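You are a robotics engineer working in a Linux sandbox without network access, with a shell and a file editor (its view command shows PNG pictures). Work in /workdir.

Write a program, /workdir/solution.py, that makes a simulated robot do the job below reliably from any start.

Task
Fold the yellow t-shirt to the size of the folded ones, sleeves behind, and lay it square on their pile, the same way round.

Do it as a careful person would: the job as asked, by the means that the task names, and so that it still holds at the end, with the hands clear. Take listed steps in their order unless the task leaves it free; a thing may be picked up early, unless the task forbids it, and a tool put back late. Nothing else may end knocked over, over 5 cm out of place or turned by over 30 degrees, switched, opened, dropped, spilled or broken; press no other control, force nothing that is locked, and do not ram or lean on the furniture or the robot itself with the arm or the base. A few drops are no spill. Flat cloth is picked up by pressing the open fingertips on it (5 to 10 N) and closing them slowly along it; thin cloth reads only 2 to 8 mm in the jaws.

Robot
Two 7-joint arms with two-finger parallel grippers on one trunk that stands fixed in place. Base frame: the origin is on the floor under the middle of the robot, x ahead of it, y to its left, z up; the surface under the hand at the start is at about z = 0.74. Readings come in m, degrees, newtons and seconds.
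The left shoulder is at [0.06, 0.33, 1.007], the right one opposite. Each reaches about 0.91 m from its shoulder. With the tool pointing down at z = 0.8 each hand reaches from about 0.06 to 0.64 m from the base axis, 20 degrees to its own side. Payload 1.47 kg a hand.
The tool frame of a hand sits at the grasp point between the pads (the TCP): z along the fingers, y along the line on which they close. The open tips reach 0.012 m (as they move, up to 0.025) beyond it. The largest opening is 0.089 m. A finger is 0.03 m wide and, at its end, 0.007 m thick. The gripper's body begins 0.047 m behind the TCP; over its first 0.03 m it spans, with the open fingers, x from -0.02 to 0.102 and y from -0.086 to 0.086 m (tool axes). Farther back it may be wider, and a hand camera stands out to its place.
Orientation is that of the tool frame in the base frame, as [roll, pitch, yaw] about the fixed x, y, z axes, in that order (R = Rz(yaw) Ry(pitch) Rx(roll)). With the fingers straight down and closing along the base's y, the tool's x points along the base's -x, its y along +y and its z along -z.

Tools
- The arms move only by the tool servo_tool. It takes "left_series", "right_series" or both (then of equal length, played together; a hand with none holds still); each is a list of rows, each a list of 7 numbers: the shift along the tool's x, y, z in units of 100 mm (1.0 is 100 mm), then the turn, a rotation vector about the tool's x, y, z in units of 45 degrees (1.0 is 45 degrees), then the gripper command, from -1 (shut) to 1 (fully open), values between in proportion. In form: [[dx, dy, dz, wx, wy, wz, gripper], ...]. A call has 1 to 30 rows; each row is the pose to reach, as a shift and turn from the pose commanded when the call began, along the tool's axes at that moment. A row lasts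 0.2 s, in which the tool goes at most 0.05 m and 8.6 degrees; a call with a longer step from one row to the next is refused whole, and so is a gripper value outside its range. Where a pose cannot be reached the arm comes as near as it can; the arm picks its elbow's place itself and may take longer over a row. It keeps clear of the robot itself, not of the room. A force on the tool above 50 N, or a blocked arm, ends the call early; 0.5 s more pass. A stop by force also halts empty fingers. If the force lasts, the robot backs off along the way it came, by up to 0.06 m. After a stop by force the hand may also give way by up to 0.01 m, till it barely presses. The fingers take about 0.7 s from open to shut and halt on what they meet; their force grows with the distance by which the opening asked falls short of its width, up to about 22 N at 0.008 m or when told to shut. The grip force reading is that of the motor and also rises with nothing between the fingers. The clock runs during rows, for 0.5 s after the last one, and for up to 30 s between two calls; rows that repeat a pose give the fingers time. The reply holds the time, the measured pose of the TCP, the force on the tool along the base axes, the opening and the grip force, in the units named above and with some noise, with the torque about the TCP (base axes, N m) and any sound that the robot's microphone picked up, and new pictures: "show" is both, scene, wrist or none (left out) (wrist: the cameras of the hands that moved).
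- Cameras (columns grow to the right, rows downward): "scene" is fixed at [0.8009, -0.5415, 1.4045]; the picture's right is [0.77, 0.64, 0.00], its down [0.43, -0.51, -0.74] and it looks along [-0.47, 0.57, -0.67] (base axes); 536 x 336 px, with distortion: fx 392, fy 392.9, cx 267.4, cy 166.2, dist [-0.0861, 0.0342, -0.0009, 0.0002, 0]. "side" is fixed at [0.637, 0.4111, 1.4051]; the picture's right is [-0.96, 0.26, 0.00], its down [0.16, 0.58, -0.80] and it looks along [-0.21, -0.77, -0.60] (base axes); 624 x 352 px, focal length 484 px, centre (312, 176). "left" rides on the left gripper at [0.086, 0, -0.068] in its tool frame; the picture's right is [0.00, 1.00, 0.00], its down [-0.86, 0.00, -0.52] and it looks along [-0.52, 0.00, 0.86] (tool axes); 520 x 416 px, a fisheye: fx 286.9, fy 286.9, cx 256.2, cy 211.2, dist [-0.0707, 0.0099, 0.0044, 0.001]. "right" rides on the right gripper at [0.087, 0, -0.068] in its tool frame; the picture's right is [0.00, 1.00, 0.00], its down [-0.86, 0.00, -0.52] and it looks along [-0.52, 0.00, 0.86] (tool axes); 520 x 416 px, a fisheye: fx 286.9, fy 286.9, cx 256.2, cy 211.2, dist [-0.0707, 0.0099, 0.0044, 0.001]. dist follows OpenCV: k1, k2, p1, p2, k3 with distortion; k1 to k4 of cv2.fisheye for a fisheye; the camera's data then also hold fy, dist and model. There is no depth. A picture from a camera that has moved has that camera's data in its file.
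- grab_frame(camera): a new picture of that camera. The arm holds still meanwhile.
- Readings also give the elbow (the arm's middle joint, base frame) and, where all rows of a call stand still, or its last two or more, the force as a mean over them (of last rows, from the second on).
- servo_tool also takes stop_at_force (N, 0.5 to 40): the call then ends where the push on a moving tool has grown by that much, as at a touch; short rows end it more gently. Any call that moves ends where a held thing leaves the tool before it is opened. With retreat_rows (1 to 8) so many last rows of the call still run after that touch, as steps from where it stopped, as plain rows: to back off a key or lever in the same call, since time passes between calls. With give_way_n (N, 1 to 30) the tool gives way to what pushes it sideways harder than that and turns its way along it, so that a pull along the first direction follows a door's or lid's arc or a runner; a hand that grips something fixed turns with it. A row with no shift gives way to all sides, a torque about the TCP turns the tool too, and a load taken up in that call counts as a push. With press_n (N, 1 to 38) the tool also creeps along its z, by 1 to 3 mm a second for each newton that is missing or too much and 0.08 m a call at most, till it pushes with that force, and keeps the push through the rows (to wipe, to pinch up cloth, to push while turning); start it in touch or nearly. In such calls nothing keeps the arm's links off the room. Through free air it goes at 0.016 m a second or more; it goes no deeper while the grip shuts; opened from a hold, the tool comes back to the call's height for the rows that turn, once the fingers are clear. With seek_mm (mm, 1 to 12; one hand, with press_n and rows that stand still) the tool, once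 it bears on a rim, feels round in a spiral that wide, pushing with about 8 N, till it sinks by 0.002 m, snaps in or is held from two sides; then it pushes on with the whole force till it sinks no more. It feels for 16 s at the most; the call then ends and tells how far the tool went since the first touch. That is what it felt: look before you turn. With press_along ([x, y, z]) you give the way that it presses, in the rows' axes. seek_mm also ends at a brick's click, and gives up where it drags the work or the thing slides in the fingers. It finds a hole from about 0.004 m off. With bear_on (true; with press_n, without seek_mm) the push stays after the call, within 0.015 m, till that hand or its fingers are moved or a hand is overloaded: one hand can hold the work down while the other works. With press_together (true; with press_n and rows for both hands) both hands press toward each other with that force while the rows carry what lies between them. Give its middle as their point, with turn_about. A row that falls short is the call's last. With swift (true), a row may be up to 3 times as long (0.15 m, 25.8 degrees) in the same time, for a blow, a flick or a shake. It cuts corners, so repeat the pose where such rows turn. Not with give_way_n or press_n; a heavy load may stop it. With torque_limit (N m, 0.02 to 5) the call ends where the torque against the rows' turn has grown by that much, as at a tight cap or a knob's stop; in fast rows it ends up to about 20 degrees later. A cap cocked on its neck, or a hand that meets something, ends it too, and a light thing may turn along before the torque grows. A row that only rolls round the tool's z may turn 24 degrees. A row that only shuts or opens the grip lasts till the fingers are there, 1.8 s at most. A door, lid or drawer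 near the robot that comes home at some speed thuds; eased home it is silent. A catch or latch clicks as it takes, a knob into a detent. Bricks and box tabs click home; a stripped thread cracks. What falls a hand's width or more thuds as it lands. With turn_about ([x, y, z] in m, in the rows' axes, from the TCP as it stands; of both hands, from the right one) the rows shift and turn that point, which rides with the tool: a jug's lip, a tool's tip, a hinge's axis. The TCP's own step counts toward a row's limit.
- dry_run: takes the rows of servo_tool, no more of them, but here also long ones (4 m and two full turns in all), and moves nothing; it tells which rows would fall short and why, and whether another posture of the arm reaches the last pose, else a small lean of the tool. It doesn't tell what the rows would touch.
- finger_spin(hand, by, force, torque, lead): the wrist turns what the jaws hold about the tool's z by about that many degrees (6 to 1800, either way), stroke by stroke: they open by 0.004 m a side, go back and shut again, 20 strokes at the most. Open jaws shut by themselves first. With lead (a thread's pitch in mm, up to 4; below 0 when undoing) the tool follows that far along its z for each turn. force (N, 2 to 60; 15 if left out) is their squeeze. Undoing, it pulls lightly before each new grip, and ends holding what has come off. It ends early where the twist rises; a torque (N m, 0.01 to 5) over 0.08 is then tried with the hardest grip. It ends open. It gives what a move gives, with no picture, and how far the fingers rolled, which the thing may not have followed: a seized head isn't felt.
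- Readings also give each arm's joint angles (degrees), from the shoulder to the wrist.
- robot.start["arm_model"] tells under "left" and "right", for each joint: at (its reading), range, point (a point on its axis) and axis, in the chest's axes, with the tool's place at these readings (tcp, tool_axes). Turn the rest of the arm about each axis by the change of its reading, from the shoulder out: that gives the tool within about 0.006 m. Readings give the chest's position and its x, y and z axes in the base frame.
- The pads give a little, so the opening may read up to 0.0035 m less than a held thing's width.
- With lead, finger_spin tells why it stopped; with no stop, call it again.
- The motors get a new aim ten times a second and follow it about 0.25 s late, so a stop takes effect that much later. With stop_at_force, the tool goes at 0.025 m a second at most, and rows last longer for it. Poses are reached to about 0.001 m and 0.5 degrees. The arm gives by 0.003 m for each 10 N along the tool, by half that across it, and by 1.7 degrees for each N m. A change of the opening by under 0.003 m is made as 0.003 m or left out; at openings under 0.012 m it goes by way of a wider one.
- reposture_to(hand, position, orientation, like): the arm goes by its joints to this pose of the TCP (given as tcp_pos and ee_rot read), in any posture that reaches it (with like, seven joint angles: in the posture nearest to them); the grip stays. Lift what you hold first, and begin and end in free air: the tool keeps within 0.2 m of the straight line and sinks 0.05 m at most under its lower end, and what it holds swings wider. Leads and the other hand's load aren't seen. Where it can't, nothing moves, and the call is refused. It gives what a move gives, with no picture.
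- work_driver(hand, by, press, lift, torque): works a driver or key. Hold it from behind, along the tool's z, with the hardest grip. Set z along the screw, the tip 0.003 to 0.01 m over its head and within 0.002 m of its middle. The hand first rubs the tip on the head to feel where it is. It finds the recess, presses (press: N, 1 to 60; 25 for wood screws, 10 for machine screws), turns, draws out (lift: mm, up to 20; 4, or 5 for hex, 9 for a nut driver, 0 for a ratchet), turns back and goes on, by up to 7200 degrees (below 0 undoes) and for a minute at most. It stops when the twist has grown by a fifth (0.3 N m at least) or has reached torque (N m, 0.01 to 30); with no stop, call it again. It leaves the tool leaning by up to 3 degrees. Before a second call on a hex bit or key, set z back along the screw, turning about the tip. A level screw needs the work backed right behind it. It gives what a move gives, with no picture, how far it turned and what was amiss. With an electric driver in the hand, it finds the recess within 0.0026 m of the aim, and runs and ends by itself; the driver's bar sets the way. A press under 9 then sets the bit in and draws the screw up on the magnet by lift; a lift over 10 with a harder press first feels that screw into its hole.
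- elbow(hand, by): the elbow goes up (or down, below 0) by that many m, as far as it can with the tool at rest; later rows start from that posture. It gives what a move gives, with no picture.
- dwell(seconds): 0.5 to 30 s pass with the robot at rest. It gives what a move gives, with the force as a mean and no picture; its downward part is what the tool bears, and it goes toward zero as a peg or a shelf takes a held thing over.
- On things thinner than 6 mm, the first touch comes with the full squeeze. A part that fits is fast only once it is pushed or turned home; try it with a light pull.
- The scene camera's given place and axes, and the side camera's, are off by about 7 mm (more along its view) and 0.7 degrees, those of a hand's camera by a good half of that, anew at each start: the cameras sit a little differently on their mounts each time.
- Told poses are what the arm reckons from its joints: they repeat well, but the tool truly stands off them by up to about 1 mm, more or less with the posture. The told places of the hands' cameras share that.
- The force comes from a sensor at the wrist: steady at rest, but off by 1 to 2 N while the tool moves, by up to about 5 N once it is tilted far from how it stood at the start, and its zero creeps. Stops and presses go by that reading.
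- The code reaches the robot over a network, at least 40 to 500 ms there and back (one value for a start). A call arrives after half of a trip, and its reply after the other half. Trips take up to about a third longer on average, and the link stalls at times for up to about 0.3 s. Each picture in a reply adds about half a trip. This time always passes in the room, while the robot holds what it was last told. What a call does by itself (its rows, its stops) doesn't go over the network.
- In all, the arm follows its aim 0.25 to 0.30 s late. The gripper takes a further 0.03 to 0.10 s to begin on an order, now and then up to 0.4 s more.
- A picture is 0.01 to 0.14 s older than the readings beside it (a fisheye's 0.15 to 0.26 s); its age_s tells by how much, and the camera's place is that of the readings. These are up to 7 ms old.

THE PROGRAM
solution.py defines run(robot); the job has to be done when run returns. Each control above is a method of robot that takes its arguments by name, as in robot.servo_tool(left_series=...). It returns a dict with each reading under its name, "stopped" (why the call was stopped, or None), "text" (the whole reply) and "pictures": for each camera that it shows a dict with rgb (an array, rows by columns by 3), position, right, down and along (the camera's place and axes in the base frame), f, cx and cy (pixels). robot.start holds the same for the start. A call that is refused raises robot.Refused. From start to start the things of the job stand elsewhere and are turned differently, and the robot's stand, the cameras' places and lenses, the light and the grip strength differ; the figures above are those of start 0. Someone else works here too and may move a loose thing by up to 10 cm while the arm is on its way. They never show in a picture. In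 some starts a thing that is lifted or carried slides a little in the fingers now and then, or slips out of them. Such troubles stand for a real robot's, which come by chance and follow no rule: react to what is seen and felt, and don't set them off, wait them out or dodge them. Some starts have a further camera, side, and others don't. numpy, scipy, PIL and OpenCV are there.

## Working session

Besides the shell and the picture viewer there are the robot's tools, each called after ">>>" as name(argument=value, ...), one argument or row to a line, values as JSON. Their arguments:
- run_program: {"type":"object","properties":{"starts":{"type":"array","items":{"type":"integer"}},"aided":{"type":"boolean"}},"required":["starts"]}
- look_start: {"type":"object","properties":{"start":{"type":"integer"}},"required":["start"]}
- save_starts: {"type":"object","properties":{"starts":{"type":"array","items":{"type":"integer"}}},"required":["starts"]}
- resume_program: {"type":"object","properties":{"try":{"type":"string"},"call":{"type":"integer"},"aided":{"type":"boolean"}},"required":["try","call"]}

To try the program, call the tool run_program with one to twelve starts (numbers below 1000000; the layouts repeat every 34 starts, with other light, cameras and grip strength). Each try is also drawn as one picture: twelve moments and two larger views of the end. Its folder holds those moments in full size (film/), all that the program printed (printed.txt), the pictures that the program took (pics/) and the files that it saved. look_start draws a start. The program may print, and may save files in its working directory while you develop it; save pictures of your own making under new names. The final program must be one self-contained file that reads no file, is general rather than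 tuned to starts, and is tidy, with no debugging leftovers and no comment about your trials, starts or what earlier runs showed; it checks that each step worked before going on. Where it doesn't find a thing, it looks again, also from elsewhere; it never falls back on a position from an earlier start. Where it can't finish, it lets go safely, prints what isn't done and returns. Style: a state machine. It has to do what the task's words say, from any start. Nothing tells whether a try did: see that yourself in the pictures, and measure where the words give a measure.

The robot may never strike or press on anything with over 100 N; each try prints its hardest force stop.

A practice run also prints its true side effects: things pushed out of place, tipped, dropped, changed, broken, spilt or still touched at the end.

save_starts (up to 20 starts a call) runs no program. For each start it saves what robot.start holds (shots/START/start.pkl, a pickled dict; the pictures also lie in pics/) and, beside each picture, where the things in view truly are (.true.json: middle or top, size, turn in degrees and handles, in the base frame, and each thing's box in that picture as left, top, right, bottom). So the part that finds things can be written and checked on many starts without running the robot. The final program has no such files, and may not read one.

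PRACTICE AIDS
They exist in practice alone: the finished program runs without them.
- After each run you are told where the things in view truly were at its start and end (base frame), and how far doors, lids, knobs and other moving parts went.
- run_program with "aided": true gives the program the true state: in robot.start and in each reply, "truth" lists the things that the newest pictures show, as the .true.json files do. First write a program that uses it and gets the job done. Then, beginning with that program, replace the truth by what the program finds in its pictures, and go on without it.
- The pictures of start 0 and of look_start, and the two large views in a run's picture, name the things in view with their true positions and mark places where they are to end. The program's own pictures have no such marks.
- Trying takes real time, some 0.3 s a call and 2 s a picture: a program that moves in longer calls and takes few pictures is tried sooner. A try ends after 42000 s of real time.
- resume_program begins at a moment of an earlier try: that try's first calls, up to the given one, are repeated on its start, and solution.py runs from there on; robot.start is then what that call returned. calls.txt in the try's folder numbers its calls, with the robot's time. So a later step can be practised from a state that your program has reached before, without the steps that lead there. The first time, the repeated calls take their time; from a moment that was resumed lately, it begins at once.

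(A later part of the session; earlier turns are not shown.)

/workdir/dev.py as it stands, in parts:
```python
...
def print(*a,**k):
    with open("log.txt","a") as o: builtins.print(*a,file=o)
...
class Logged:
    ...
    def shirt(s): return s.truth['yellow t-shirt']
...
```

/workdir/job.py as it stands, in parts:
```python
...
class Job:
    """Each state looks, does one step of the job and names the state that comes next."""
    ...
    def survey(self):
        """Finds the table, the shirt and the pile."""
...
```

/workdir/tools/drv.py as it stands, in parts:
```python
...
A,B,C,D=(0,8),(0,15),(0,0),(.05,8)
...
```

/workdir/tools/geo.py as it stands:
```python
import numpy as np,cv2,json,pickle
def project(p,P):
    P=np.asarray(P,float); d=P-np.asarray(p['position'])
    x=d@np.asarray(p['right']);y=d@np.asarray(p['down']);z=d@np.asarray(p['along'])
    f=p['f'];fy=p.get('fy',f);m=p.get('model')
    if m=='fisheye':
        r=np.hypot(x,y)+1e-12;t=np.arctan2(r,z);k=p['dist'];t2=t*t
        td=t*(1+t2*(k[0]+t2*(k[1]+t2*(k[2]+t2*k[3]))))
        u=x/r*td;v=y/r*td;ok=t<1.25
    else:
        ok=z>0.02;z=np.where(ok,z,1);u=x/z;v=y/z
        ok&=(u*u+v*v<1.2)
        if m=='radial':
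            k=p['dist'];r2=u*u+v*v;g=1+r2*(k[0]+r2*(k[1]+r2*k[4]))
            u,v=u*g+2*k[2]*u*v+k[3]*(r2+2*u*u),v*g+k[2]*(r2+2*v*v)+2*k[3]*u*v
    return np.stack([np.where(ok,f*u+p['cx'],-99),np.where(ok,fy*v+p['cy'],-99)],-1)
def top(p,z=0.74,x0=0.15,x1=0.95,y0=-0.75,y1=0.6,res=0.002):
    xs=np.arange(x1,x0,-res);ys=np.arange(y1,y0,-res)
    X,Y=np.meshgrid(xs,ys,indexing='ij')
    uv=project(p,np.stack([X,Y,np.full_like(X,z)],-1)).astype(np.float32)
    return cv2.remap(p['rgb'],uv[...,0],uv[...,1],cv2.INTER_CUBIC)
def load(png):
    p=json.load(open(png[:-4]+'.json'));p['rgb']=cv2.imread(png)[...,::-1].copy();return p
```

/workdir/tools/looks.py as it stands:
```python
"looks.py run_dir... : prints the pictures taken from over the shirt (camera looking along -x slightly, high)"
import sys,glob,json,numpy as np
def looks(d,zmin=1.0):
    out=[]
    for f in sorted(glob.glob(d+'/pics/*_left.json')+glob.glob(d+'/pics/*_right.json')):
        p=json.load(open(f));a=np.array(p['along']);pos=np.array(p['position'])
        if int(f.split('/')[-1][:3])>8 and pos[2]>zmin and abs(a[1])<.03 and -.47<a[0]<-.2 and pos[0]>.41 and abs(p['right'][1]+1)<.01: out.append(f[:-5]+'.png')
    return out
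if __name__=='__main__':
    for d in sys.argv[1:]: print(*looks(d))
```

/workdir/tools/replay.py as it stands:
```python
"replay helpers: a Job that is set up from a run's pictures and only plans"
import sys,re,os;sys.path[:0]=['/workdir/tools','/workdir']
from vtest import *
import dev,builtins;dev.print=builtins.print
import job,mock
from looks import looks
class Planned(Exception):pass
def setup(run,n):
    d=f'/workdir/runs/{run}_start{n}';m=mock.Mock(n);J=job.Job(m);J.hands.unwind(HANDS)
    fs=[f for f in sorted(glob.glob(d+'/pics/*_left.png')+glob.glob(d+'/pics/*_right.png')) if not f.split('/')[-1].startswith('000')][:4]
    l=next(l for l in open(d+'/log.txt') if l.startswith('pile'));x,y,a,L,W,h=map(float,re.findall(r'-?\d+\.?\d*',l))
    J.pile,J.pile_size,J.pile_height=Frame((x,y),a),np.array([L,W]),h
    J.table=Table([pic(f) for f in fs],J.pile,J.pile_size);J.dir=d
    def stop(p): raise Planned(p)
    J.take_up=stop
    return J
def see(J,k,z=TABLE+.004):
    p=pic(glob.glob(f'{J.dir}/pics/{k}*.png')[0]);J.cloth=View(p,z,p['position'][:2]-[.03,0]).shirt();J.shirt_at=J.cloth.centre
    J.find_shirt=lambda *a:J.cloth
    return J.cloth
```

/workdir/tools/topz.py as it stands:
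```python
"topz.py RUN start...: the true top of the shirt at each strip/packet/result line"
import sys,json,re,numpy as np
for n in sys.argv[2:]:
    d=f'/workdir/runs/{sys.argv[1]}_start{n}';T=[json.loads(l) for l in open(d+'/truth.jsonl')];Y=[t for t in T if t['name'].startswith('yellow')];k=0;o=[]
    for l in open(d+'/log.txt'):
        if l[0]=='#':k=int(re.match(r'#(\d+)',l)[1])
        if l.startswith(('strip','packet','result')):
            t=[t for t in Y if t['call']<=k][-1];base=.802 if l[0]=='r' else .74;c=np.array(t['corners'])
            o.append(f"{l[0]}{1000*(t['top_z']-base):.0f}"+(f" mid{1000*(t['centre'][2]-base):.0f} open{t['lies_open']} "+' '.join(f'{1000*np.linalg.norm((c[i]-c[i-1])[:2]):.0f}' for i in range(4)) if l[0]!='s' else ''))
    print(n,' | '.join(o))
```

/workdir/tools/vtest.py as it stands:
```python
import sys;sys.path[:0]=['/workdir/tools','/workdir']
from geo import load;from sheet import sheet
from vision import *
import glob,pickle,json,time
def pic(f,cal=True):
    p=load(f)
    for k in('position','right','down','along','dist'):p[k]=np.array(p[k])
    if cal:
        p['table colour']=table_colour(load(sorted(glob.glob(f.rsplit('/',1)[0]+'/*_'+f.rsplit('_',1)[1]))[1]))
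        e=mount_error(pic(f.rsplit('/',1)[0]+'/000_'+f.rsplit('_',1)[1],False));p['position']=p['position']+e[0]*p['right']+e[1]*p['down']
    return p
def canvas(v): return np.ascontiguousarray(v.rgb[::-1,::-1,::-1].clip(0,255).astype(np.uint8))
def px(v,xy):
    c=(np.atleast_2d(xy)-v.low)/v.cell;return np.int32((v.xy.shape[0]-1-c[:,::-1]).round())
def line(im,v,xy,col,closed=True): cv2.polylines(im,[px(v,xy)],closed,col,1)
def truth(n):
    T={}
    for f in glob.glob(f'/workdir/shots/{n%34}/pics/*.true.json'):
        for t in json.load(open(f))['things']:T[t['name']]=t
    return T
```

View /workdir/v/a.png

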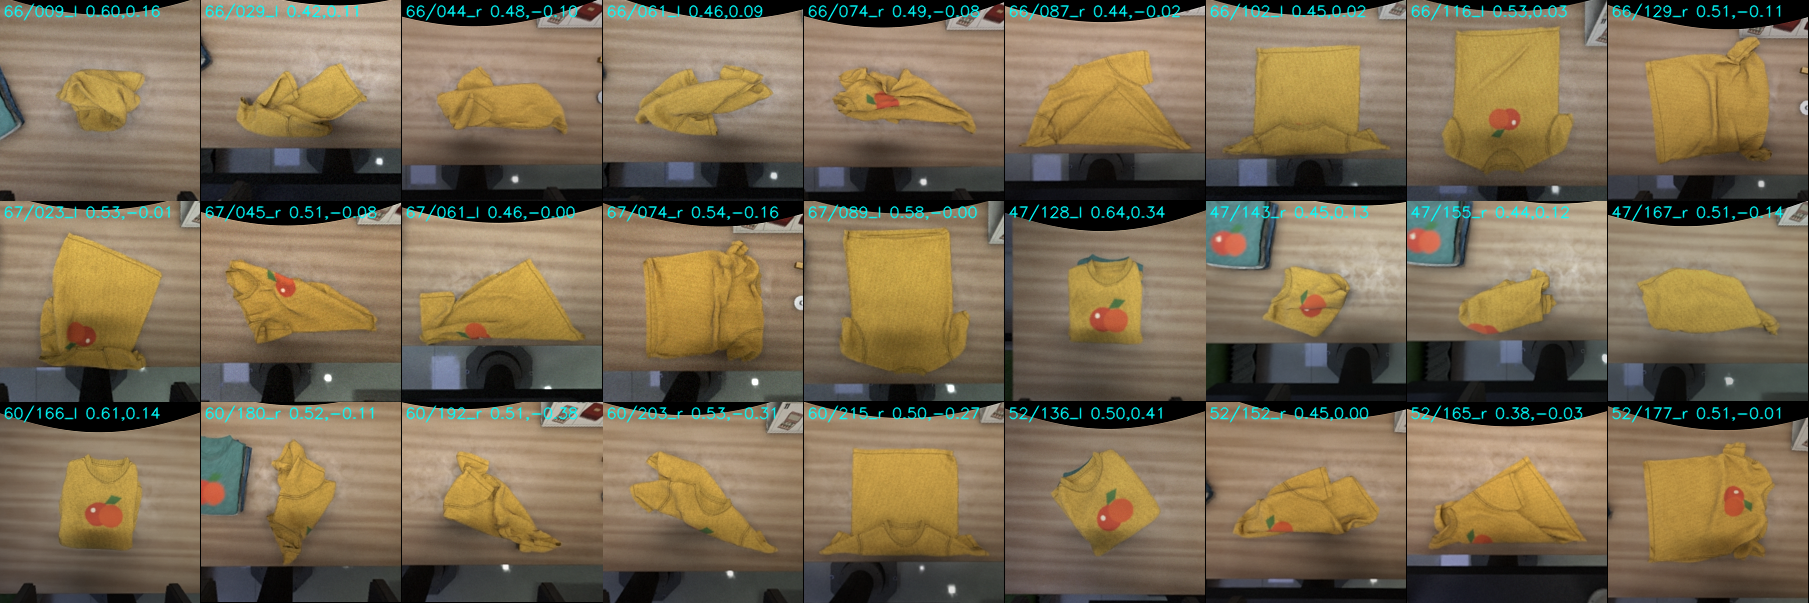

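```bash
cd /workdir && sed -n '49,68p;150,186p' runs/015_start60/log.txt | cut -c1-330; sed -n '46,56p' runs/015_start34/log.txt | cut -c1-250
```

```text
assess fit 0.42 [ 0.387 -0.184] -5 print False False len 0.311 hem (array([ 0.553, -0.044]), 264) area 0.075
STATE lay_by_hem
#33 dry: left hand would fall short: row 2, 3 (row 2: the arm would meet the other arm; short by 0.022 m and 2.0 degrees; another posture of the arm reaches the last pose)
#34 dry: left hand would fall short: row 2, 3 (row 2: the arm would meet the other arm; short by 0.022 m and 2.0 degrees; another posture of the arm reaches the last pose)
#35 dry: left hand would fall short: row 3 (row 3: the arm would meet the other arm; short by 0.09 m and 0.0 degrees; another posture of the arm reaches the last pose)
#36 dry: left hand would fall short: row 2, 3 (row 2: the arm would meet the other arm; short by 0.033 m and 1.0 degrees; another posture of the arm reaches the last pose)
#37 dry: left hand would fall short: row 3 (row 3: the arm would meet the other arm; short by 0.09 m and 0.0 degrees; another posture of the arm reaches the last pose)
#38 dry: left hand would fall short: row 2, 3 (row 2: the arm would meet the other arm; short by 0.033 m and 1.0 degrees; another posture of the arm reaches the last pose)
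lay hem [ 0.716 -0.195] 200.0 0.435 {'left': 110, 'right': -300}
pinch {'left': ([0.404, -0.054], -96, 174, 0, 4), 'right': ([0.685, -0.082], -146, -236, 0, 4)}
#40 [87.0|1936] l(0.406,-0.031,0.866) w44.1 F(-0.4,0.1,-0.2) j(-68,105,8) r(0.702,-0.068,0.865) w43.5 F(-0.2,0.3,0.4) j(-143,121,66)
#41 [89.8|1943] l(0.406,-0.031,0.846) w44.1 F(-0.2,-0.2,-0.1) j(-70,109,8) r(0.703,-0.068,0.822) w43.5 F(-0.1,0.6,0.4) j(-141,127,64) left hand out of reach, approached as far as the arm can: row 1 (row 1: the arm would meet the other arm; short by 0.023 m and 0.0 degrees)
TROUBLE lay_by_hem: a hand did not arrive
STATE recover
#42 [91.2|1947] l(0.406,-0.030,0.854) w44.1 F(0.2,0.2,-1.3) j(-76,117,15) left hand out of reach, approached as far as the arm can: row 3 (row 3: the arm would meet the other arm; short by 0.029 m and 0.0 degrees) stops so far: 1 stopped in row 3 (left hand): the arm was blocked (arm near the other arm); the commanded pose is no
#43 [92.8|1952] r(0.700,-0.069,0.966) w43.5 F(0.2,0.6,-0.7) j(-134,120,62) stops so far: 1
#44 [95.9|1960] l(0.270,0.500,1.129) w44.1 F(0.4,-0.2,-0.3) j(-38,-1,0) r(0.700,-0.069,0.966) w43.5 F(0.3,0.1,0.1) j(-134,120,62) stops so far: 1
#45 [99.1|1969] l(0.270,0.500,1.129) w44.1 F(-0.1,-0.1,-0.2) j(-38,-1,0) r(0.270,-0.500,1.129) w43.5 F(-0.1,0.2,-0.2) j(-38,-1,1) stops so far: 1
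STATE assess
#46 [101.1|1974] r(0.475,-0.161,1.159) w88.7 F(0.0,-0.1,0.2) j(-22,38,15) stops so far: 1
STATE fold_hem
fold 22 lr 0.03 0.03
pinch {'left': ([0.699, -0.14], -138, 132, -22, 4), 'right': ([0.745, -0.241], -153, -243, -14, 4)}
#99 [211.2|3546] l(0.718,-0.107,0.866) w50.0 F(6.2,10.0,-0.7) j(-134,139,-33) r(0.770,-0.231,0.866) w49.6 F(-7.9,-9.3,1.0) j(12,0,78) stops so far: 1
#100 [215.3|3568] l(0.717,-0.109,0.780) w50.0 F(5.9,16.0,-1.4) j(-133,140,-37) r(0.765,-0.230,0.780) w49.6 F(-6.9,-15.2,1.7) j(12,-0,80) stops so far: 1
#101 [216.3|3598] l(0.719,-0.107,0.769) w50.3 F(9.2,26.5,1.7) j(-134,140,-36) r(0.769,-0.229,0.769) w49.6 F(-11.3,-22.8,4.4) j(12,-0,81) stops so far: 1
#102 [218.4|3653] l(0.697,-0.127,0.770) w2.5 F(11.1,30.5,4.6) j(-130,144,-39) r(0.743,-0.246,0.770) w0.0 F(-10.3,-27.6,5.6) j(11,-0,82) stops so far: 1
TROUBLE fold_hem: the pinch caught no cloth
STATE recover
#103 [219.6|3681] l(0.694,-0.126,0.778) w39.5 F(13.9,27.9,-6.9) j(-130,144,-37) left hand out of reach, approached as far as the arm can: row 2 (row 2: the arm would meet the other arm; short by 0.023 m and 0.0 degrees) stops so far: 1
#104 [221.3|3745] r(0.747,-0.216,0.900) w40.1 F(-2.0,-0.4,2.1) j(15,-2,80) stops so far: 2, the hardest at 74 N stopped in row 6 (left hand): the force on the tool passed its limit at 74 N (the readings are from after the stop); the commanded pose is now the measured one
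#105 [224.9|3796] l(0.270,0.501,1.130) w39.5 F(-0.2,0.0,0.1) j(-38,-1,1) r(0.746,-0.214,0.900) w40.1 F(-1.0,1.0,0.5) j(16,-2,80) stops so far: 2, the hardest at 74 N
#106 [227.6|3803] l(0.270,0.500,1.130) w39.5 F(-0.2,0.1,-0.3) j(-38,-1,1) r(0.270,-0.500,1.130) w40.1 F(-0.5,-0.2,0.2) j(-38,-1,1) stops so far: 2, the hardest at 74 N
STATE fold_side
#107 [229.2|3809] r(0.487,-0.265,1.160) w88.7 F(-1.0,-0.2,0.7) j(-20,23,2) stops so far: 2, the hardest at 74 N
strip [ 0.001 -0.101] [0.432 0.093]
STATE fold_hem
#108 dry: left hand would fall short: row 10, 11, 12, 13 (row 10: the arm would meet the other arm; short by 0.023 m and 4.0 degrees; another posture of the arm reaches the last pose)
fold 0 lr 0.03 0.04
pinch {'left': ([0.702, -0.149], -123, 147, -20, 4), 'right': ([0.739, -0.238], -153, -243, -10, 4)}
#110 [232.5|3820] l(0.713,-0.121,0.869) w49.6 F(2.5,3.9,-0.6) j(23,30,9) r(0.763,-0.226,0.865) w50.0 F(-3.5,-3.4,1.4) j(7,17,80) stops so far: 2, the hardest at 74 N
#111 [236.7|3828] l(0.712,-0.120,0.782) w49.6 F(2.4,6.7,-0.4) j(22,28,10) r(0.761,-0.225,0.780) w50.0 F(-3.9,-5.9,1.2) j(5,16,84) stops so far: 2, the hardest at 74 N
#112 [237.9|3855] l(0.713,-0.120,0.769) w49.6 F(3.0,9.8,1.2) j(23,27,9) r(0.762,-0.226,0.766) w49.6 F(-5.5,-9.1,1.0) j(5,15,84) stops so far: 2, the hardest at 74 N
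#113 [238.9|3882] l(0.714,-0.119,0.769) w49.6 F(6.0,12.9,2.2) j(23,27,10) r(0.764,-0.225,0.766) w50.0 F(-8.1,-12.7,1.6) j(6,15,83) stops so far: 2, the hardest at 74 N
#114 [239.8|3904] l(0.714,-0.119,0.768) w49.2 F(11.4,15.5,2.5) j(23,27,10) r(0.764,-0.225,0.765) w50.3 F(-11.2,-16.4,5.2) j(6,15,84) stops so far: 2, the hardest at 74 N
#115 [241.9|3972] l(0.697,-0.143,0.769) w2.5 F(4.2,20.9,8.5) j(24,26,13) r(0.739,-0.240,0.767) w2.9 F(-3.7,-17.3,4.1) j(-0,20,88) stops so far: 2, the hardest at 74 N
#116 [245.2|4067] l(0.444,-0.255,0.880) w2.5 F(0.9,0.6,-1.4) j(24,41,-4) r(0.454,-0.371,0.881) w2.9 F(-2.0,-0.4,-0.8) j(-17,13,63) stops so far: 3, the hardest at 74 N stopped in row 14 (left hand): the force on the tool passed its limit at 52 N (the readings are from after the stop) (hand on the other arm); the commanded pose i
TROUBLE fold_hem: stopped in row 14 (left hand): the force on the tool passed its limit at 52 N (the readings are from after the stop) (hand on the other arm); the commanded pose is now the measured one
STATE recover
#117 [246.4|4100] l(0.466,-0.260,0.886) w2.5 F(-11.0,24.5,1.5) j(36,37,-10) r(0.461,-0.384,0.867) w2.9 F(10.9,-24.6,-1.4) j(-20,10,57) stops so far: 3, the hardest at 74 N
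#118 [247.9|4138] l(0.466,-0.268,0.907) w39.1 F(-8.5,38.2,-13.9) j(49,29,-17) left hand out of reach, approached as far as the arm can: row 3 (row 3: the arm is stretched; short by 0.017 m and 0.0 degrees) stops so far: 3, the hardest at 74 N
#119 [249.2|4168] r(0.465,-0.396,0.919) w40.1 F(0.8,-0.3,3.9) j(-20,6,52) stops so far: 4, the hardest at 74 N stopped in row 4 (left hand): the force on the tool passed its limit at 63 N (the readings are from after the stop) (hand on the other arm); the commanded pose is now the measured one
#120 [252.1|4179] l(0.270,0.500,1.130) w39.1 F(-0.3,0.4,-0.3) j(-38,-1,1) r(0.463,-0.397,0.914) w40.1 F(-0.3,-0.4,0.1) j(-20,7,53) stops so far: 4, the hardest at 74 N
#121 [253.9|4183] l(0.270,0.501,1.130) w39.1 F(-0.2,0.2,0.0) j(-38,-1,1) r(0.270,-0.500,1.130) w40.1 F(-0.1,0.1,-0.2) j(-38,-1,1) stops so far: 4, the hardest at 74 N
STATE fold_side
#122 [255.5|4188] r(0.487,-0.267,1.159) w88.7 F(-0.4,-0.1,0.3) j(-20,23,2) stops so far: 4, the hardest at 74 N
strip [ 0.196 -0.106] [0.432 0.094]
STATE turn
lay turn [ 0.568 -0.015] -90.0 0.25 {'left': 205, 'right': -180}
pinch {'left': ([0.68, -0.064], -160, 290, 14, 4), 'right': ([0.654, -0.345], 175, -95, 0, 4)}
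#30 [104.1|2593] l(0.700,-0.050,0.866) w43.9 F(-0.2,-0.2,0.0) j(18,27,142) r(0.677,-0.347,0.865) w43.5 F(0.1,0.0,-0.1) j(-2,1,-87)
#31 [109.9|2629] l(0.701,-0.052,0.783) w43.9 F(-0.1,-0.3,0.0) j(17,25,141) r(0.678,-0.347,0.779) w43.5 F(0.2,0.1,0.1) j(-3,1,-87)
#32 [111.4|2661] l(0.700,-0.050,0.768) w43.9 F(0.0,-0.3,1.7) j(17,25,140) r(0.677,-0.347,0.766) w43.5 F(0.1,0.2,0.2) j(-2,1,-86)
#33 [113.0|2695] l(0.701,-0.051,0.768) w44.5 F(-0.5,0.6,3.7) j(17,25,141) r(0.678,-0.347,0.765) w43.5 F(-0.9,-0.3,2.7) j(-3,1,-87)
#34 [115.3|2762] l(0.680,-0.058,0.768) w0.7 F(1.3,0.0,4.6) j(15,28,144) r(0.658,-0.345,0.766) w3.1 F(1.9,-0.2,5.7) j(-3,1,-86)
TROUBLE turn: the pinch caught no cloth
STATE recover
#35 [118.7|2872] l(0.678,-0.057,0.965) w40.1 F(-0.2,-0.5,0.1) j(15,28,144)
```

```bash
cd /workdir && ls runs | sed 's/_start/ /' | awk '{a[$1]=a[$1]" "$2} END{for(k in a) print k":"a[k]}' | sort; ls runs/015_start60; head -c 900 runs/015_start60/calls.txt; cat runs/015_start60/pics/161_left.json | head -c 700
```

```text
003: 1
004: 1 10 8
005: 0 1 10 14 15 17 20 21 22 24 3 8
006: 1 11 13 14 15 17 20 22 23 3 31 8
007: 0 1 14 17 20 23 26 27 30 31 33 6
008: 0 1 14 17 20 23 26 27 30 31 33 6
009: 0 1 10 11 2 3 4 5 6 7 8 9
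010: 0 1 14 17 18 23 26 27 30 32 33 6
011: 0 1 14 17 18 23 26 27 30 32 33 6
012: 6
013: 27
014: 0 1 10 11 2 3 4 5 6 7 8 9
015: 100 34 37 40 47 52 55 60 61 64 66 67
calls.txt
film
film.png
log.txt
pics
printed.txt
solution.py
truth.jsonl
1 3.8 s reposture_to
2 7.3 s reposture_to
3 8.9 s servo_tool
4 10.4 s servo_tool
5 12.7 s servo_tool
6 14.2 s servo_tool
7 16.9 s reposture_to
8 19.0 s servo_tool
9 19.5 s dry_run
10 22.8 s servo_tool
11 27.0 s servo_tool
12 28.0 s servo_tool
13 36.5 s servo_tool
14 40.1 s servo_tool
15 42.7 s servo_tool
16 47.3 s servo_tool
17 49.7 s servo_tool
18 52.2 s servo_tool
19 53.1 s dry_run
20 55.8 s servo_tool
21 60.0 s servo_tool
22 61.3 s servo_tool
23 62.2 s servo_tool
24 64.2 s servo_tool
25 68.3 s servo_tool
26 70.1 s servo_tool
27 73.9 s servo_tool
28 74.9 s servo_tool
29 77.3 s servo_tool
30 79.3 s servo_tool
31 81.6 s servo_tool
32 83.3 s servo_tool
33 83.9 s dry_run
34 84.0 s dry_run
35 84.1 s dry_run
36 84.3 s dry_run
37 84.4 s dry_run
38 84.5 s dry_run
39 84.6 s dry_run
40 87.0 s servo_tool
41 89.8 s servo_tool
42 91.2 s servo_tool
43 92.8 s servo_tool
44 95.9 s reposture_to
45 99.1{"position": [0.7088, 0.1466, 1.1217], "right": [-0.9035, 0.0165, -0.4282], "down": [-0.1205, 0.9492, 0.2908], "along": [0.4113, 0.3143, -0.8556], "f": 286.9, "cx": 256.2, "cy": 211.2, "fy": 286.9, "dist": [-0.0707, 0.0099, 0.0044, 0.001], "model": "fisheye", "age_s": 0.198}
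```

```bash
cd /workdir && cat > /tmp/cal.py <<'E'
import sys;sys.path[:0]=['/workdir/tools','/workdir']
from vtest import *
sn,cs=np.sin(np.radians(31.2)),np.cos(np.radians(31.2));A=np.array([[0,1,0],[-cs,0,-sn],[-sn,0,cs]])
def balls(p,R,w):
    f=[(0,s*(w/2+o),z,r) for s in(1,-1) for o,z,r in((.003,.008,.016),(.02,-.03,.022))]
    b=np.array(f+[(.086,0,-.07,.026),(.05,0,-.1,.02),(0,.025,-.075,.034),(0,-.025,-.075,.034),(0,0,-.12,.043),(0,0,-.16,.043),(0,0,-.2,.045),(0,0,-.247,.052)])
    return p+b[:,:3]@R.T,b[:,3]
res=[]
for f in sorted(glob.glob('/workdir/runs/01[015]_start*/pics/*_left.json')):
    k=int(f.split('/')[-1][:3]);Q=[]
    for g in (f,f.replace('_left','_right')):
        try:j=json.load(open(g))
        except: break
        R=np.array([j['right'],j['down'],j['along']]).T@A;Q.append((np.array(j['position'])-R@CAMERA_AT,R))
    if len(Q)<2: continue
    (a,ra),(b,rb)=(balls(*q,.04) for q in Q);D=np.linalg.norm(a[:,None]-b,axis=2)-ra[:,None]-rb
    if D.min()<.025: res.append((round(D.min()*1000),f[14:].replace('_start','.').replace('/pics','')[:-10],*map(int,np.unravel_index(D.argmin(),D.shape)),Q[0][0].round(3)[:3].tolist()))
seen=set()
for r in sorted(res):
    key=(r[1].split('/')[0],round(r[4][0],1),round(r[4][1],1))
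    if key not in seen and len(seen)<22:
        seen.add(key);n=r[1].split('/')[0].replace('.','_start');best=None
        import re
        for l in open(f'/workdir/runs/{n}/log.txt'):
            m=re.findall(r'[lr]\(([^)]*)\) w\S+ F\(([^)]*)\)',l)
            if len(m)==2:
                d=np.linalg.norm(np.array(eval(m[0][0]))-r[4])
                if best is None or d<best[0]:best=(d,m[0][1],m[1][1])
        print(r[:4],best[1:])
E
python3 /tmp/cal.py
```

```text
(-10, '015.60/143', 4, 8) ('4.2,20.9,8.5', '-3.7,-17.3,4.1')
(-5, '011.33/091', 11, 10) ('-0.2,0.9,4.4', '-1.6,0.6,8.6')
(-5, '011.33/092', 11, 10) ('0.0,-1.4,5.7', '1.1,-2.8,10.9')
(-4, '011.33/096', 9, 4) ('4.4,0.3,3.5', '-3.2,-0.8,-2.9')
```

```bash
cd /workdir && sed -i 's/D.min()<.025/D.min()<.04/; s/round(r\[4\]\[0\],1),round(r\[4\]\[1\],1)/round(r[4][0],2),round(r[4][1],2),round(r[4][2],1)/;s/len(seen)<22/len(seen)<26/' /tmp/cal.py && python3 /tmp/cal.py; cat > solution.py <<'E'
import sys;sys.path[:0]=['/workdir','/workdir/tools']
import job,dev
def run(robot):
    J=job.Job(dev.Logged(robot));J.survey()
E
```

```text
(-10, '015.60/143', 4, 8) ('4.2,20.9,8.5', '-3.7,-17.3,4.1')
(-6, '015.60/128', 4, 8) ('11.1,30.5,4.6', '-10.3,-27.6,5.6')
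(-6, '015.60/137', 4, 8) ('2.5,3.9,-0.6', '-3.5,-3.4,1.4')
(-6, '015.60/139', 4, 8) ('3.0,9.8,1.2', '-5.5,-9.1,1.0')
(-5, '011.33/091', 11, 10) ('-0.2,0.9,4.4', '-1.6,0.6,8.6')
(-5, '011.33/092', 11, 10) ('0.0,-1.4,5.7', '1.1,-2.8,10.9')
(-4, '011.33/096', 9, 4) ('4.4,0.3,3.5', '-3.2,-0.8,-2.9')
(-4, '015.60/127', 4, 8) ('9.2,26.5,1.7', '-11.3,-22.8,4.4')
(-2, '015.60/124', 4, 8) ('6.2,10.0,-0.7', '-7.9,-9.3,1.0')
(-1, '011.33/089', 11, 11) ('0.5,0.1,0.1', '0.8,-0.3,0.5')
(30, '010.18/040', 11, 11) ('-1.6,3.2,14.6', '-0.6,0.9,5.2')
(32, '010.18/036', 11, 11) ('-0.6,-0.4,-1.0', '-0.1,-0.6,-0.1')
(34, '010.18/038', 11, 11) ('-0.5,-0.3,-0.7', '-1.0,-1.5,2.7')
(36, '015.61/170', 4, 8) ('1.2,1.8,6.3', '1.9,-0.2,4.8')
(40, '015.60/156', 4, 7) ('-0.4,0.2,0.0', '0.0,-0.6,0.2')
(40, '015.60/159', 4, 7) ('-0.2,0.6,2.4', '-0.6,-0.1,3.0')
```

>>> run_program(
  starts=[1,2,4,5,7,8,9,10,11,12,14,15],
  aided=true,
)

```text
start 1: the program ran to its end; ended at 15 s after 6 calls; force stops 0; side effects: none; picture: runs/016_start1/film.png
truly, at the start (base frame, m): yellow t-shirt middle [0.471, -0.211, 0.766], its own corners (two of the hem, then the upper outer ends) [[0.488, -0.219, 0.741], [0.459, -0.159, 0.741], [0.441, -0.121, 0.745], [0.53, -0.29, 0.741]], the middle of its top edge [0.481, -0.096, 0.741], 24% lying open; folded teal t-shirt middle [0.505, 0.253, 0.792], turned -72.0 degrees; folded cream t-shirt middle [0.504, 0.252, 0.771], turned -71.0 degrees; folded blue t-shirt middle [0.512, 0.251, 0.75], turned -73.0 degrees; caddy stopper middle [0.43, -0.66, 0.75], turned -90.0 degrees
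truly, at the end (base frame, m): yellow t-shirt middle [0.471, -0.211, 0.766], its own corners (two of the hem, then the upper outer ends) [[0.488, -0.219, 0.741], [0.459, -0.159, 0.741], [0.441, -0.121, 0.745], [0.53, -0.29, 0.741]], the middle of its top edge [0.481, -0.096, 0.741], 24% lying open; folded teal t-shirt middle [0.505, 0.253, 0.792], turned -72.0 degrees; folded cream t-shirt middle [0.504, 0.252, 0.771], turned -71.0 degrees; folded blue t-shirt middle [0.512, 0.251, 0.75], turned -73.0 degrees; porcelain jug middle [0.326, -0.737, 0.774], turned -130.0 degrees; caddy stopper middle [0.43, -0.66, 0.75], turned -90.0 degrees

start 2: the program ran to its end; ended at 18 s after 7 calls; force stops 0; side effects: none; picture: runs/016_start2/film.png
truly, at the start (base frame, m): yellow t-shirt middle [0.647, -0.276, 0.766], its own corners (two of the hem, then the upper outer ends) [[0.665, -0.282, 0.741], [0.628, -0.226, 0.741], [0.605, -0.191, 0.745], [0.716, -0.346, 0.741]], the middle of its top edge [0.641, -0.161, 0.741], 24% lying open; folded teal t-shirt middle [0.554, 0.166, 0.792], turned -68.0 degrees; folded cream t-shirt middle [0.553, 0.161, 0.771], turned -67.0 degrees; folded blue t-shirt middle [0.561, 0.161, 0.75], turned -69.0 degrees
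truly, at the end (base frame, m): yellow t-shirt middle [0.647, -0.276, 0.766], its own corners (two of the hem, then the upper outer ends) [[0.665, -0.282, 0.741], [0.628, -0.226, 0.741], [0.605, -0.191, 0.745], [0.716, -0.346, 0.741]], the middle of its top edge [0.641, -0.161, 0.741], 24% lying open

start 4: the program ran to its end; ended at 16 s after 6 calls; force stops 0; side effects: none; picture: runs/016_start4/film.png
truly, at the start (base frame, m): yellow t-shirt middle [0.656, -0.154, 0.766], its own corners (two of the hem, then the upper outer ends) [[0.673, -0.162, 0.741], [0.641, -0.103, 0.741], [0.62, -0.066, 0.745], [0.72, -0.23, 0.741]], the middle of its top edge [0.659, -0.039, 0.741], 24% lying open; folded teal t-shirt middle [0.563, 0.226, 0.792], turned -111.0 degrees; folded cream t-shirt middle [0.56, 0.226, 0.771], turned -110.0 degrees; folded blue t-shirt middle [0.564, 0.22, 0.75], turned -112.0 degrees
truly, at the end (base frame, m): yellow t-shirt middle [0.656, -0.154, 0.766], its own corners (two of the hem, then the upper outer ends) [[0.673, -0.162, 0.741], [0.641, -0.103, 0.741], [0.62, -0.066, 0.745], [0.72, -0.23, 0.741]], the middle of its top edge [0.659, -0.039, 0.741], 24% lying open; folded teal t-shirt middle [0.563, 0.226, 0.792], turned -111.0 degrees; folded cream t-shirt middle [0.56, 0.226, 0.771], turned -110.0 degrees; folded blue t-shirt middle [0.564, 0.22, 0.75], turned -112.0 degrees

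start 5: the program ran to its end; ended at 14 s after 6 calls; force stops 0; side effects: none; picture: runs/016_start5/film.png
truly, at the start (base frame, m): yellow t-shirt middle [0.615, -0.118, 0.766], its own corners (two of the hem, then the upper outer ends) [[0.631, -0.128, 0.741], [0.608, -0.065, 0.741], [0.593, -0.026, 0.745], [0.667, -0.202, 0.741]], the middle of its top edge [0.635, -0.005, 0.741], 24% lying open; folded teal t-shirt middle [0.48, 0.294, 0.792], turned -81.0 degrees; folded cream t-shirt middle [0.48, 0.299, 0.771], turned -80.0 degrees; folded blue t-shirt middle [0.488, 0.294, 0.75], turned -83.0 degrees
truly, at the end (base frame, m): yellow t-shirt middle [0.615, -0.118, 0.766], its own corners (two of the hem, then the upper outer ends) [[0.631, -0.128, 0.741], [0.608, -0.065, 0.741], [0.593, -0.026, 0.745], [0.667, -0.202, 0.741]], the middle of its top edge [0.635, -0.005, 0.741], 24% lying open; folded teal t-shirt middle [0.48, 0.294, 0.792], turned -81.0 degrees; folded cream t-shirt middle [0.48, 0.299, 0.771], turned -80.0 degrees; folded blue t-shirt middle [0.488, 0.294, 0.75], turned -83.0 degrees; porcelain jug middle [0.376, -0.687, 0.774], turned -130.0 degrees

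start 7: the program ran to its end; ended at 16 s after 7 calls; force stops 0; side effects: none; picture: runs/016_start7/film.png
truly, at the start (base frame, m): yellow t-shirt middle [0.615, -0.16, 0.766], its own corners (two of the hem, then the upper outer ends) [[0.634, -0.164, 0.741], [0.592, -0.112, 0.741], [0.566, -0.079, 0.745], [0.691, -0.224, 0.741]], the middle of its top edge [0.599, -0.046, 0.741], 24% lying open; folded teal t-shirt middle [0.595, 0.185, 0.792], turned -93.0 degrees; folded cream t-shirt middle [0.594, 0.183, 0.771], turned -92.0 degrees; folded blue t-shirt middle [0.599, 0.175, 0.75], turned -95.0 degrees
truly, at the end (base frame, m): yellow t-shirt middle [0.615, -0.16, 0.766], its own corners (two of the hem, then the upper outer ends) [[0.634, -0.164, 0.741], [0.592, -0.112, 0.741], [0.566, -0.079, 0.745], [0.691, -0.224, 0.741]], the middle of its top edge [0.599, -0.046, 0.741], 24% lying open; porcelain jug middle [0.376, -0.687, 0.774], turned -130.0 degrees; caddy stopper middle [0.48, -0.61, 0.75], turned -90.0 degrees

start 8: the program ran to its end; ended at 17 s after 6 calls; force stops 0; side effects: none; picture: runs/016_start8/film.png
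truly, at the start (base frame, m): yellow t-shirt middle [0.475, -0.199, 0.766], its own corners (two of the hem, then the upper outer ends) [[0.494, -0.204, 0.741], [0.453, -0.151, 0.741], [0.427, -0.117, 0.745], [0.55, -0.264, 0.741]], the middle of its top edge [0.461, -0.085, 0.741], 24% lying open; folded teal t-shirt middle [0.485, 0.18, 0.792], turned -106.0 degrees; caddy stopper middle [0.43, -0.71, 0.75], turned -90.0 degrees; folded cream t-shirt middle [0.483, 0.176, 0.771], turned -105.0 degrees; folded blue t-shirt middle [0.487, 0.171, 0.75], turned -108.0 degrees; bamboo tongs middle [0.53, -0.76, 0.748], turned -102.0 degrees; small tea cup middle [0.435, -0.79, 0.758], turned -90.0 degrees; porcelain jug middle [0.326, -0.787, 0.774], turned -130.0 degrees; leaflet middle [0.739, -0.715, 0.873], turned -90.0 degrees
truly, at the end (base frame, m): yellow t-shirt middle [0.475, -0.199, 0.766], its own corners (two of the hem, then the upper outer ends) [[0.494, -0.204, 0.741], [0.453, -0.151, 0.741], [0.427, -0.117, 0.745], [0.55, -0.264, 0.741]], the middle of its top edge [0.461, -0.085, 0.741], 24% lying open; folded teal t-shirt middle [0.485, 0.18, 0.792], turned -106.0 degrees; folded cream t-shirt middle [0.483, 0.176, 0.771], turned -105.0 degrees; folded blue t-shirt middle [0.487, 0.171, 0.75], turned -108.0 degrees

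start 9: the program ran to its end; ended at 15 s after 6 calls; force stops 0; side effects: none; picture: runs/016_start9/film.png
truly, at the start (base frame, m): yellow t-shirt middle [0.611, -0.02, 0.766], its own corners (two of the hem, then the upper outer ends) [[0.63, -0.024, 0.741], [0.588, 0.028, 0.741], [0.562, 0.061, 0.745], [0.687, -0.084, 0.741]], the middle of its top edge [0.595, 0.094, 0.741], 24% lying open; folded teal t-shirt middle [0.566, 0.305, 0.792], turned -105.0 degrees; folded cream t-shirt middle [0.563, 0.3, 0.771], turned -104.0 degrees; folded blue t-shirt middle [0.568, 0.295, 0.75], turned -106.0 degrees
truly, at the end (base frame, m): yellow t-shirt middle [0.611, -0.02, 0.766], its own corners (two of the hem, then the upper outer ends) [[0.63, -0.024, 0.741], [0.588, 0.028, 0.741], [0.562, 0.061, 0.745], [0.687, -0.084, 0.741]], the middle of its top edge [0.595, 0.094, 0.741], 24% lying open; folded teal t-shirt middle [0.566, 0.305, 0.792], turned -105.0 degrees; folded cream t-shirt middle [0.563, 0.3, 0.771], turned -104.0 degrees; folded blue t-shirt middle [0.568, 0.295, 0.75], turned -106.0 degrees; porcelain jug middle [0.476, -0.587, 0.774], turned -130.0 degrees

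start 10: the program ran to its end; ended at 17 s after 6 calls; force stops 0; side effects: none; picture: runs/016_start10/film.png
truly, at the start (base frame, m): yellow t-shirt middle [0.513, -0.234, 0.766], its own corners (two of the hem, then the upper outer ends) [[0.53, -0.242, 0.741], [0.498, -0.183, 0.741], [0.478, -0.146, 0.745], [0.576, -0.31, 0.741]], the middle of its top edge [0.517, -0.119, 0.741], 24% lying open; folded teal t-shirt middle [0.502, 0.267, 0.792], turned -59.0 degrees; folded cream t-shirt middle [0.5, 0.262, 0.771], turned -58.0 degrees; folded blue t-shirt middle [0.509, 0.26, 0.75], turned -61.0 degrees
truly, at the end (base frame, m): yellow t-shirt middle [0.513, -0.234, 0.766], its own corners (two of the hem, then the upper outer ends) [[0.53, -0.242, 0.741], [0.498, -0.183, 0.741], [0.478, -0.146, 0.745], [0.576, -0.31, 0.741]], the middle of its top edge [0.517, -0.119, 0.741], 24% lying open; folded teal t-shirt middle [0.502, 0.267, 0.792], turned -59.0 degrees; folded cream t-shirt middle [0.5, 0.262, 0.771], turned -58.0 degrees; folded blue t-shirt middle [0.509, 0.26, 0.75], turned -61.0 degrees

start 11: the program ran to its end; ended at 15 s after 6 calls; force stops 0; side effects: none; picture: runs/016_start11/film.png
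truly, at the start (base frame, m): yellow t-shirt middle [0.549, -0.008, 0.766], its own corners (two of the hem, then the upper outer ends) [[0.563, -0.021, 0.741], [0.555, 0.046, 0.741], [0.549, 0.087, 0.745], [0.581, -0.101, 0.741]], the middle of its top edge [0.594, 0.098, 0.741], 24% lying open; caddy stopper middle [0.43, -0.56, 0.75], turned -90.0 degrees; folded teal t-shirt middle [0.52, 0.418, 0.792], turned -117.0 degrees; folded cream t-shirt middle [0.517, 0.423, 0.771], turned -115.0 degrees; bamboo tongs middle [0.53, -0.61, 0.748], turned -102.0 degrees; folded blue t-shirt middle [0.52, 0.415, 0.75], turned -118.0 degrees; leaflet middle [0.739, -0.565, 0.873], turned -90.0 degrees; small tea cup middle [0.435, -0.64, 0.758], turned -90.0 degrees; porcelain jug middle [0.326, -0.637, 0.774], turned -130.0 degrees
truly, at the end (base frame, m): yellow t-shirt middle [0.549, -0.008, 0.766], its own corners (two of the hem, then the upper outer ends) [[0.563, -0.021, 0.741], [0.555, 0.046, 0.741], [0.549, 0.087, 0.745], [0.581, -0.101, 0.741]], the middle of its top edge [0.594, 0.098, 0.741], 24% lying open; folded teal t-shirt middle [0.52, 0.418, 0.792], turned -117.0 degrees; folded cream t-shirt middle [0.517, 0.423, 0.771], turned -115.0 degrees; porcelain jug middle [0.326, -0.637, 0.774], turned -130.0 degrees; folded blue t-shirt middle [0.52, 0.415, 0.75], turned -118.0 degrees; caddy stopper middle [0.43, -0.56, 0.75], turned -90.0 degrees; small tea caddy middle [0.32, -0.725, 0.77], turned -90.0 degrees; small tea cup middle [0.435, -0.64, 0.758], turned -90.0 degrees

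start 12: the program ran to its end; ended at 18 s after 6 calls; force stops 0; side effects: none; picture: runs/016_start12/film.png
truly, at the start (base frame, m): yellow t-shirt middle [0.647, -0.102, 0.766], its own corners (two of the hem, then the upper outer ends) [[0.663, -0.111, 0.741], [0.638, -0.049, 0.741], [0.622, -0.01, 0.745], [0.701, -0.185, 0.741]], the middle of its top edge [0.664, 0.012, 0.741], 24% lying open; folded teal t-shirt middle [0.541, 0.306, 0.792], turned -99.0 degrees; folded cream t-shirt middle [0.54, 0.3, 0.771], turned -98.0 degrees; folded blue t-shirt middle [0.544, 0.292, 0.75], turned -101.0 degrees; caddy stopper middle [0.53, -0.61, 0.75], turned -90.0 degrees; porcelain jug middle [0.426, -0.687, 0.774], turned -130.0 degrees
truly, at the end (base frame, m): yellow t-shirt middle [0.647, -0.102, 0.766], its own corners (two of the hem, then the upper outer ends) [[0.663, -0.111, 0.741], [0.638, -0.049, 0.741], [0.622, -0.01, 0.745], [0.701, -0.185, 0.741]], the middle of its top edge [0.664, 0.012, 0.741], 24% lying open; folded teal t-shirt middle [0.541, 0.306, 0.792], turned -99.0 degrees; folded cream t-shirt middle [0.54, 0.3, 0.771], turned -98.0 degrees; folded blue t-shirt middle [0.544, 0.292, 0.75], turned -101.0 degrees; porcelain jug middle [0.426, -0.687, 0.774], turned -130.0 degrees

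start 14: the program ran to its end; ended at 16 s after 6 calls; force stops 0; side effects: none; picture: runs/016_start14/film.png
truly, at the start (base frame, m): yellow t-shirt middle [0.458, -0.028, 0.766], its own corners (two of the hem, then the upper outer ends) [[0.474, -0.038, 0.741], [0.452, 0.025, 0.741], [0.438, 0.065, 0.745], [0.508, -0.113, 0.741]], the middle of its top edge [0.481, 0.084, 0.741], 24% lying open; folded teal t-shirt middle [0.405, 0.321, 0.792], turned -96.0 degrees; folded cream t-shirt middle [0.404, 0.317, 0.771], turned -95.0 degrees; folded blue t-shirt middle [0.409, 0.309, 0.75], turned -98.0 degrees; caddy stopper middle [0.43, -0.56, 0.75], turned -90.0 degrees; bamboo tongs middle [0.53, -0.61, 0.748], turned -102.0 degrees; leaflet middle [0.739, -0.565, 0.873], turned -90.0 degrees; small tea cup middle [0.435, -0.64, 0.758], turned -90.0 degrees
truly, at the end (base frame, m): yellow t-shirt middle [0.458, -0.028, 0.766], its own corners (two of the hem, then the upper outer ends) [[0.474, -0.038, 0.741], [0.452, 0.025, 0.741], [0.438, 0.065, 0.745], [0.508, -0.113, 0.741]], the middle of its top edge [0.481, 0.084, 0.741], 24% lying open; folded teal t-shirt middle [0.405, 0.321, 0.792], turned -96.0 degrees; folded cream t-shirt middle [0.404, 0.317, 0.771], turned -95.0 degrees; porcelain jug middle [0.326, -0.637, 0.774], turned -130.0 degrees; folded blue t-shirt middle [0.409, 0.309, 0.75], turned -98.0 degrees; caddy stopper middle [0.43, -0.56, 0.75], turned -90.0 degrees; small tea caddy middle [0.32, -0.725, 0.77], turned -90.0 degrees; small tea cup middle [0.435, -0.64, 0.758], turned -90.0 degrees

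start 15: the program ran to its end; ended at 14 s after 6 calls; force stops 0; side effects: none; picture: runs/016_start15/film.png
truly, at the start (base frame, m): yellow t-shirt middle [0.474, -0.03, 0.766], its own corners (two of the hem, then the upper outer ends) [[0.487, -0.043, 0.741], [0.48, 0.023, 0.741], [0.475, 0.065, 0.745], [0.504, -0.124, 0.741]], the middle of its top edge [0.521, 0.075, 0.741], 24% lying open; folded teal t-shirt middle [0.508, 0.335, 0.792], turned -60.0 degrees; folded cream t-shirt middle [0.506, 0.33, 0.771], turned -59.0 degrees; folded blue t-shirt middle [0.515, 0.328, 0.75], turned -62.0 degrees
truly, at the end (base frame, m): yellow t-shirt middle [0.474, -0.03, 0.766], its own corners (two of the hem, then the upper outer ends) [[0.487, -0.043, 0.741], [0.48, 0.023, 0.741], [0.475, 0.065, 0.745], [0.504, -0.124, 0.741]], the middle of its top edge [0.521, 0.075, 0.741], 24% lying open; folded teal t-shirt middle [0.508, 0.335, 0.792], turned -60.0 degrees; folded cream t-shirt middle [0.506, 0.33, 0.771], turned -59.0 degrees; porcelain jug middle [0.326, -0.637, 0.774], turned -130.0 degrees; folded blue t-shirt middle [0.515, 0.328, 0.75], turned -62.0 degrees; caddy stopper middle [0.43, -0.56, 0.75], turned -90.0 degrees; small tea caddy middle [0.32, -0.725, 0.77], turned -90.0 degrees; small tea cup middle [0.435, -0.64, 0.758], turned -90.0 degrees
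```

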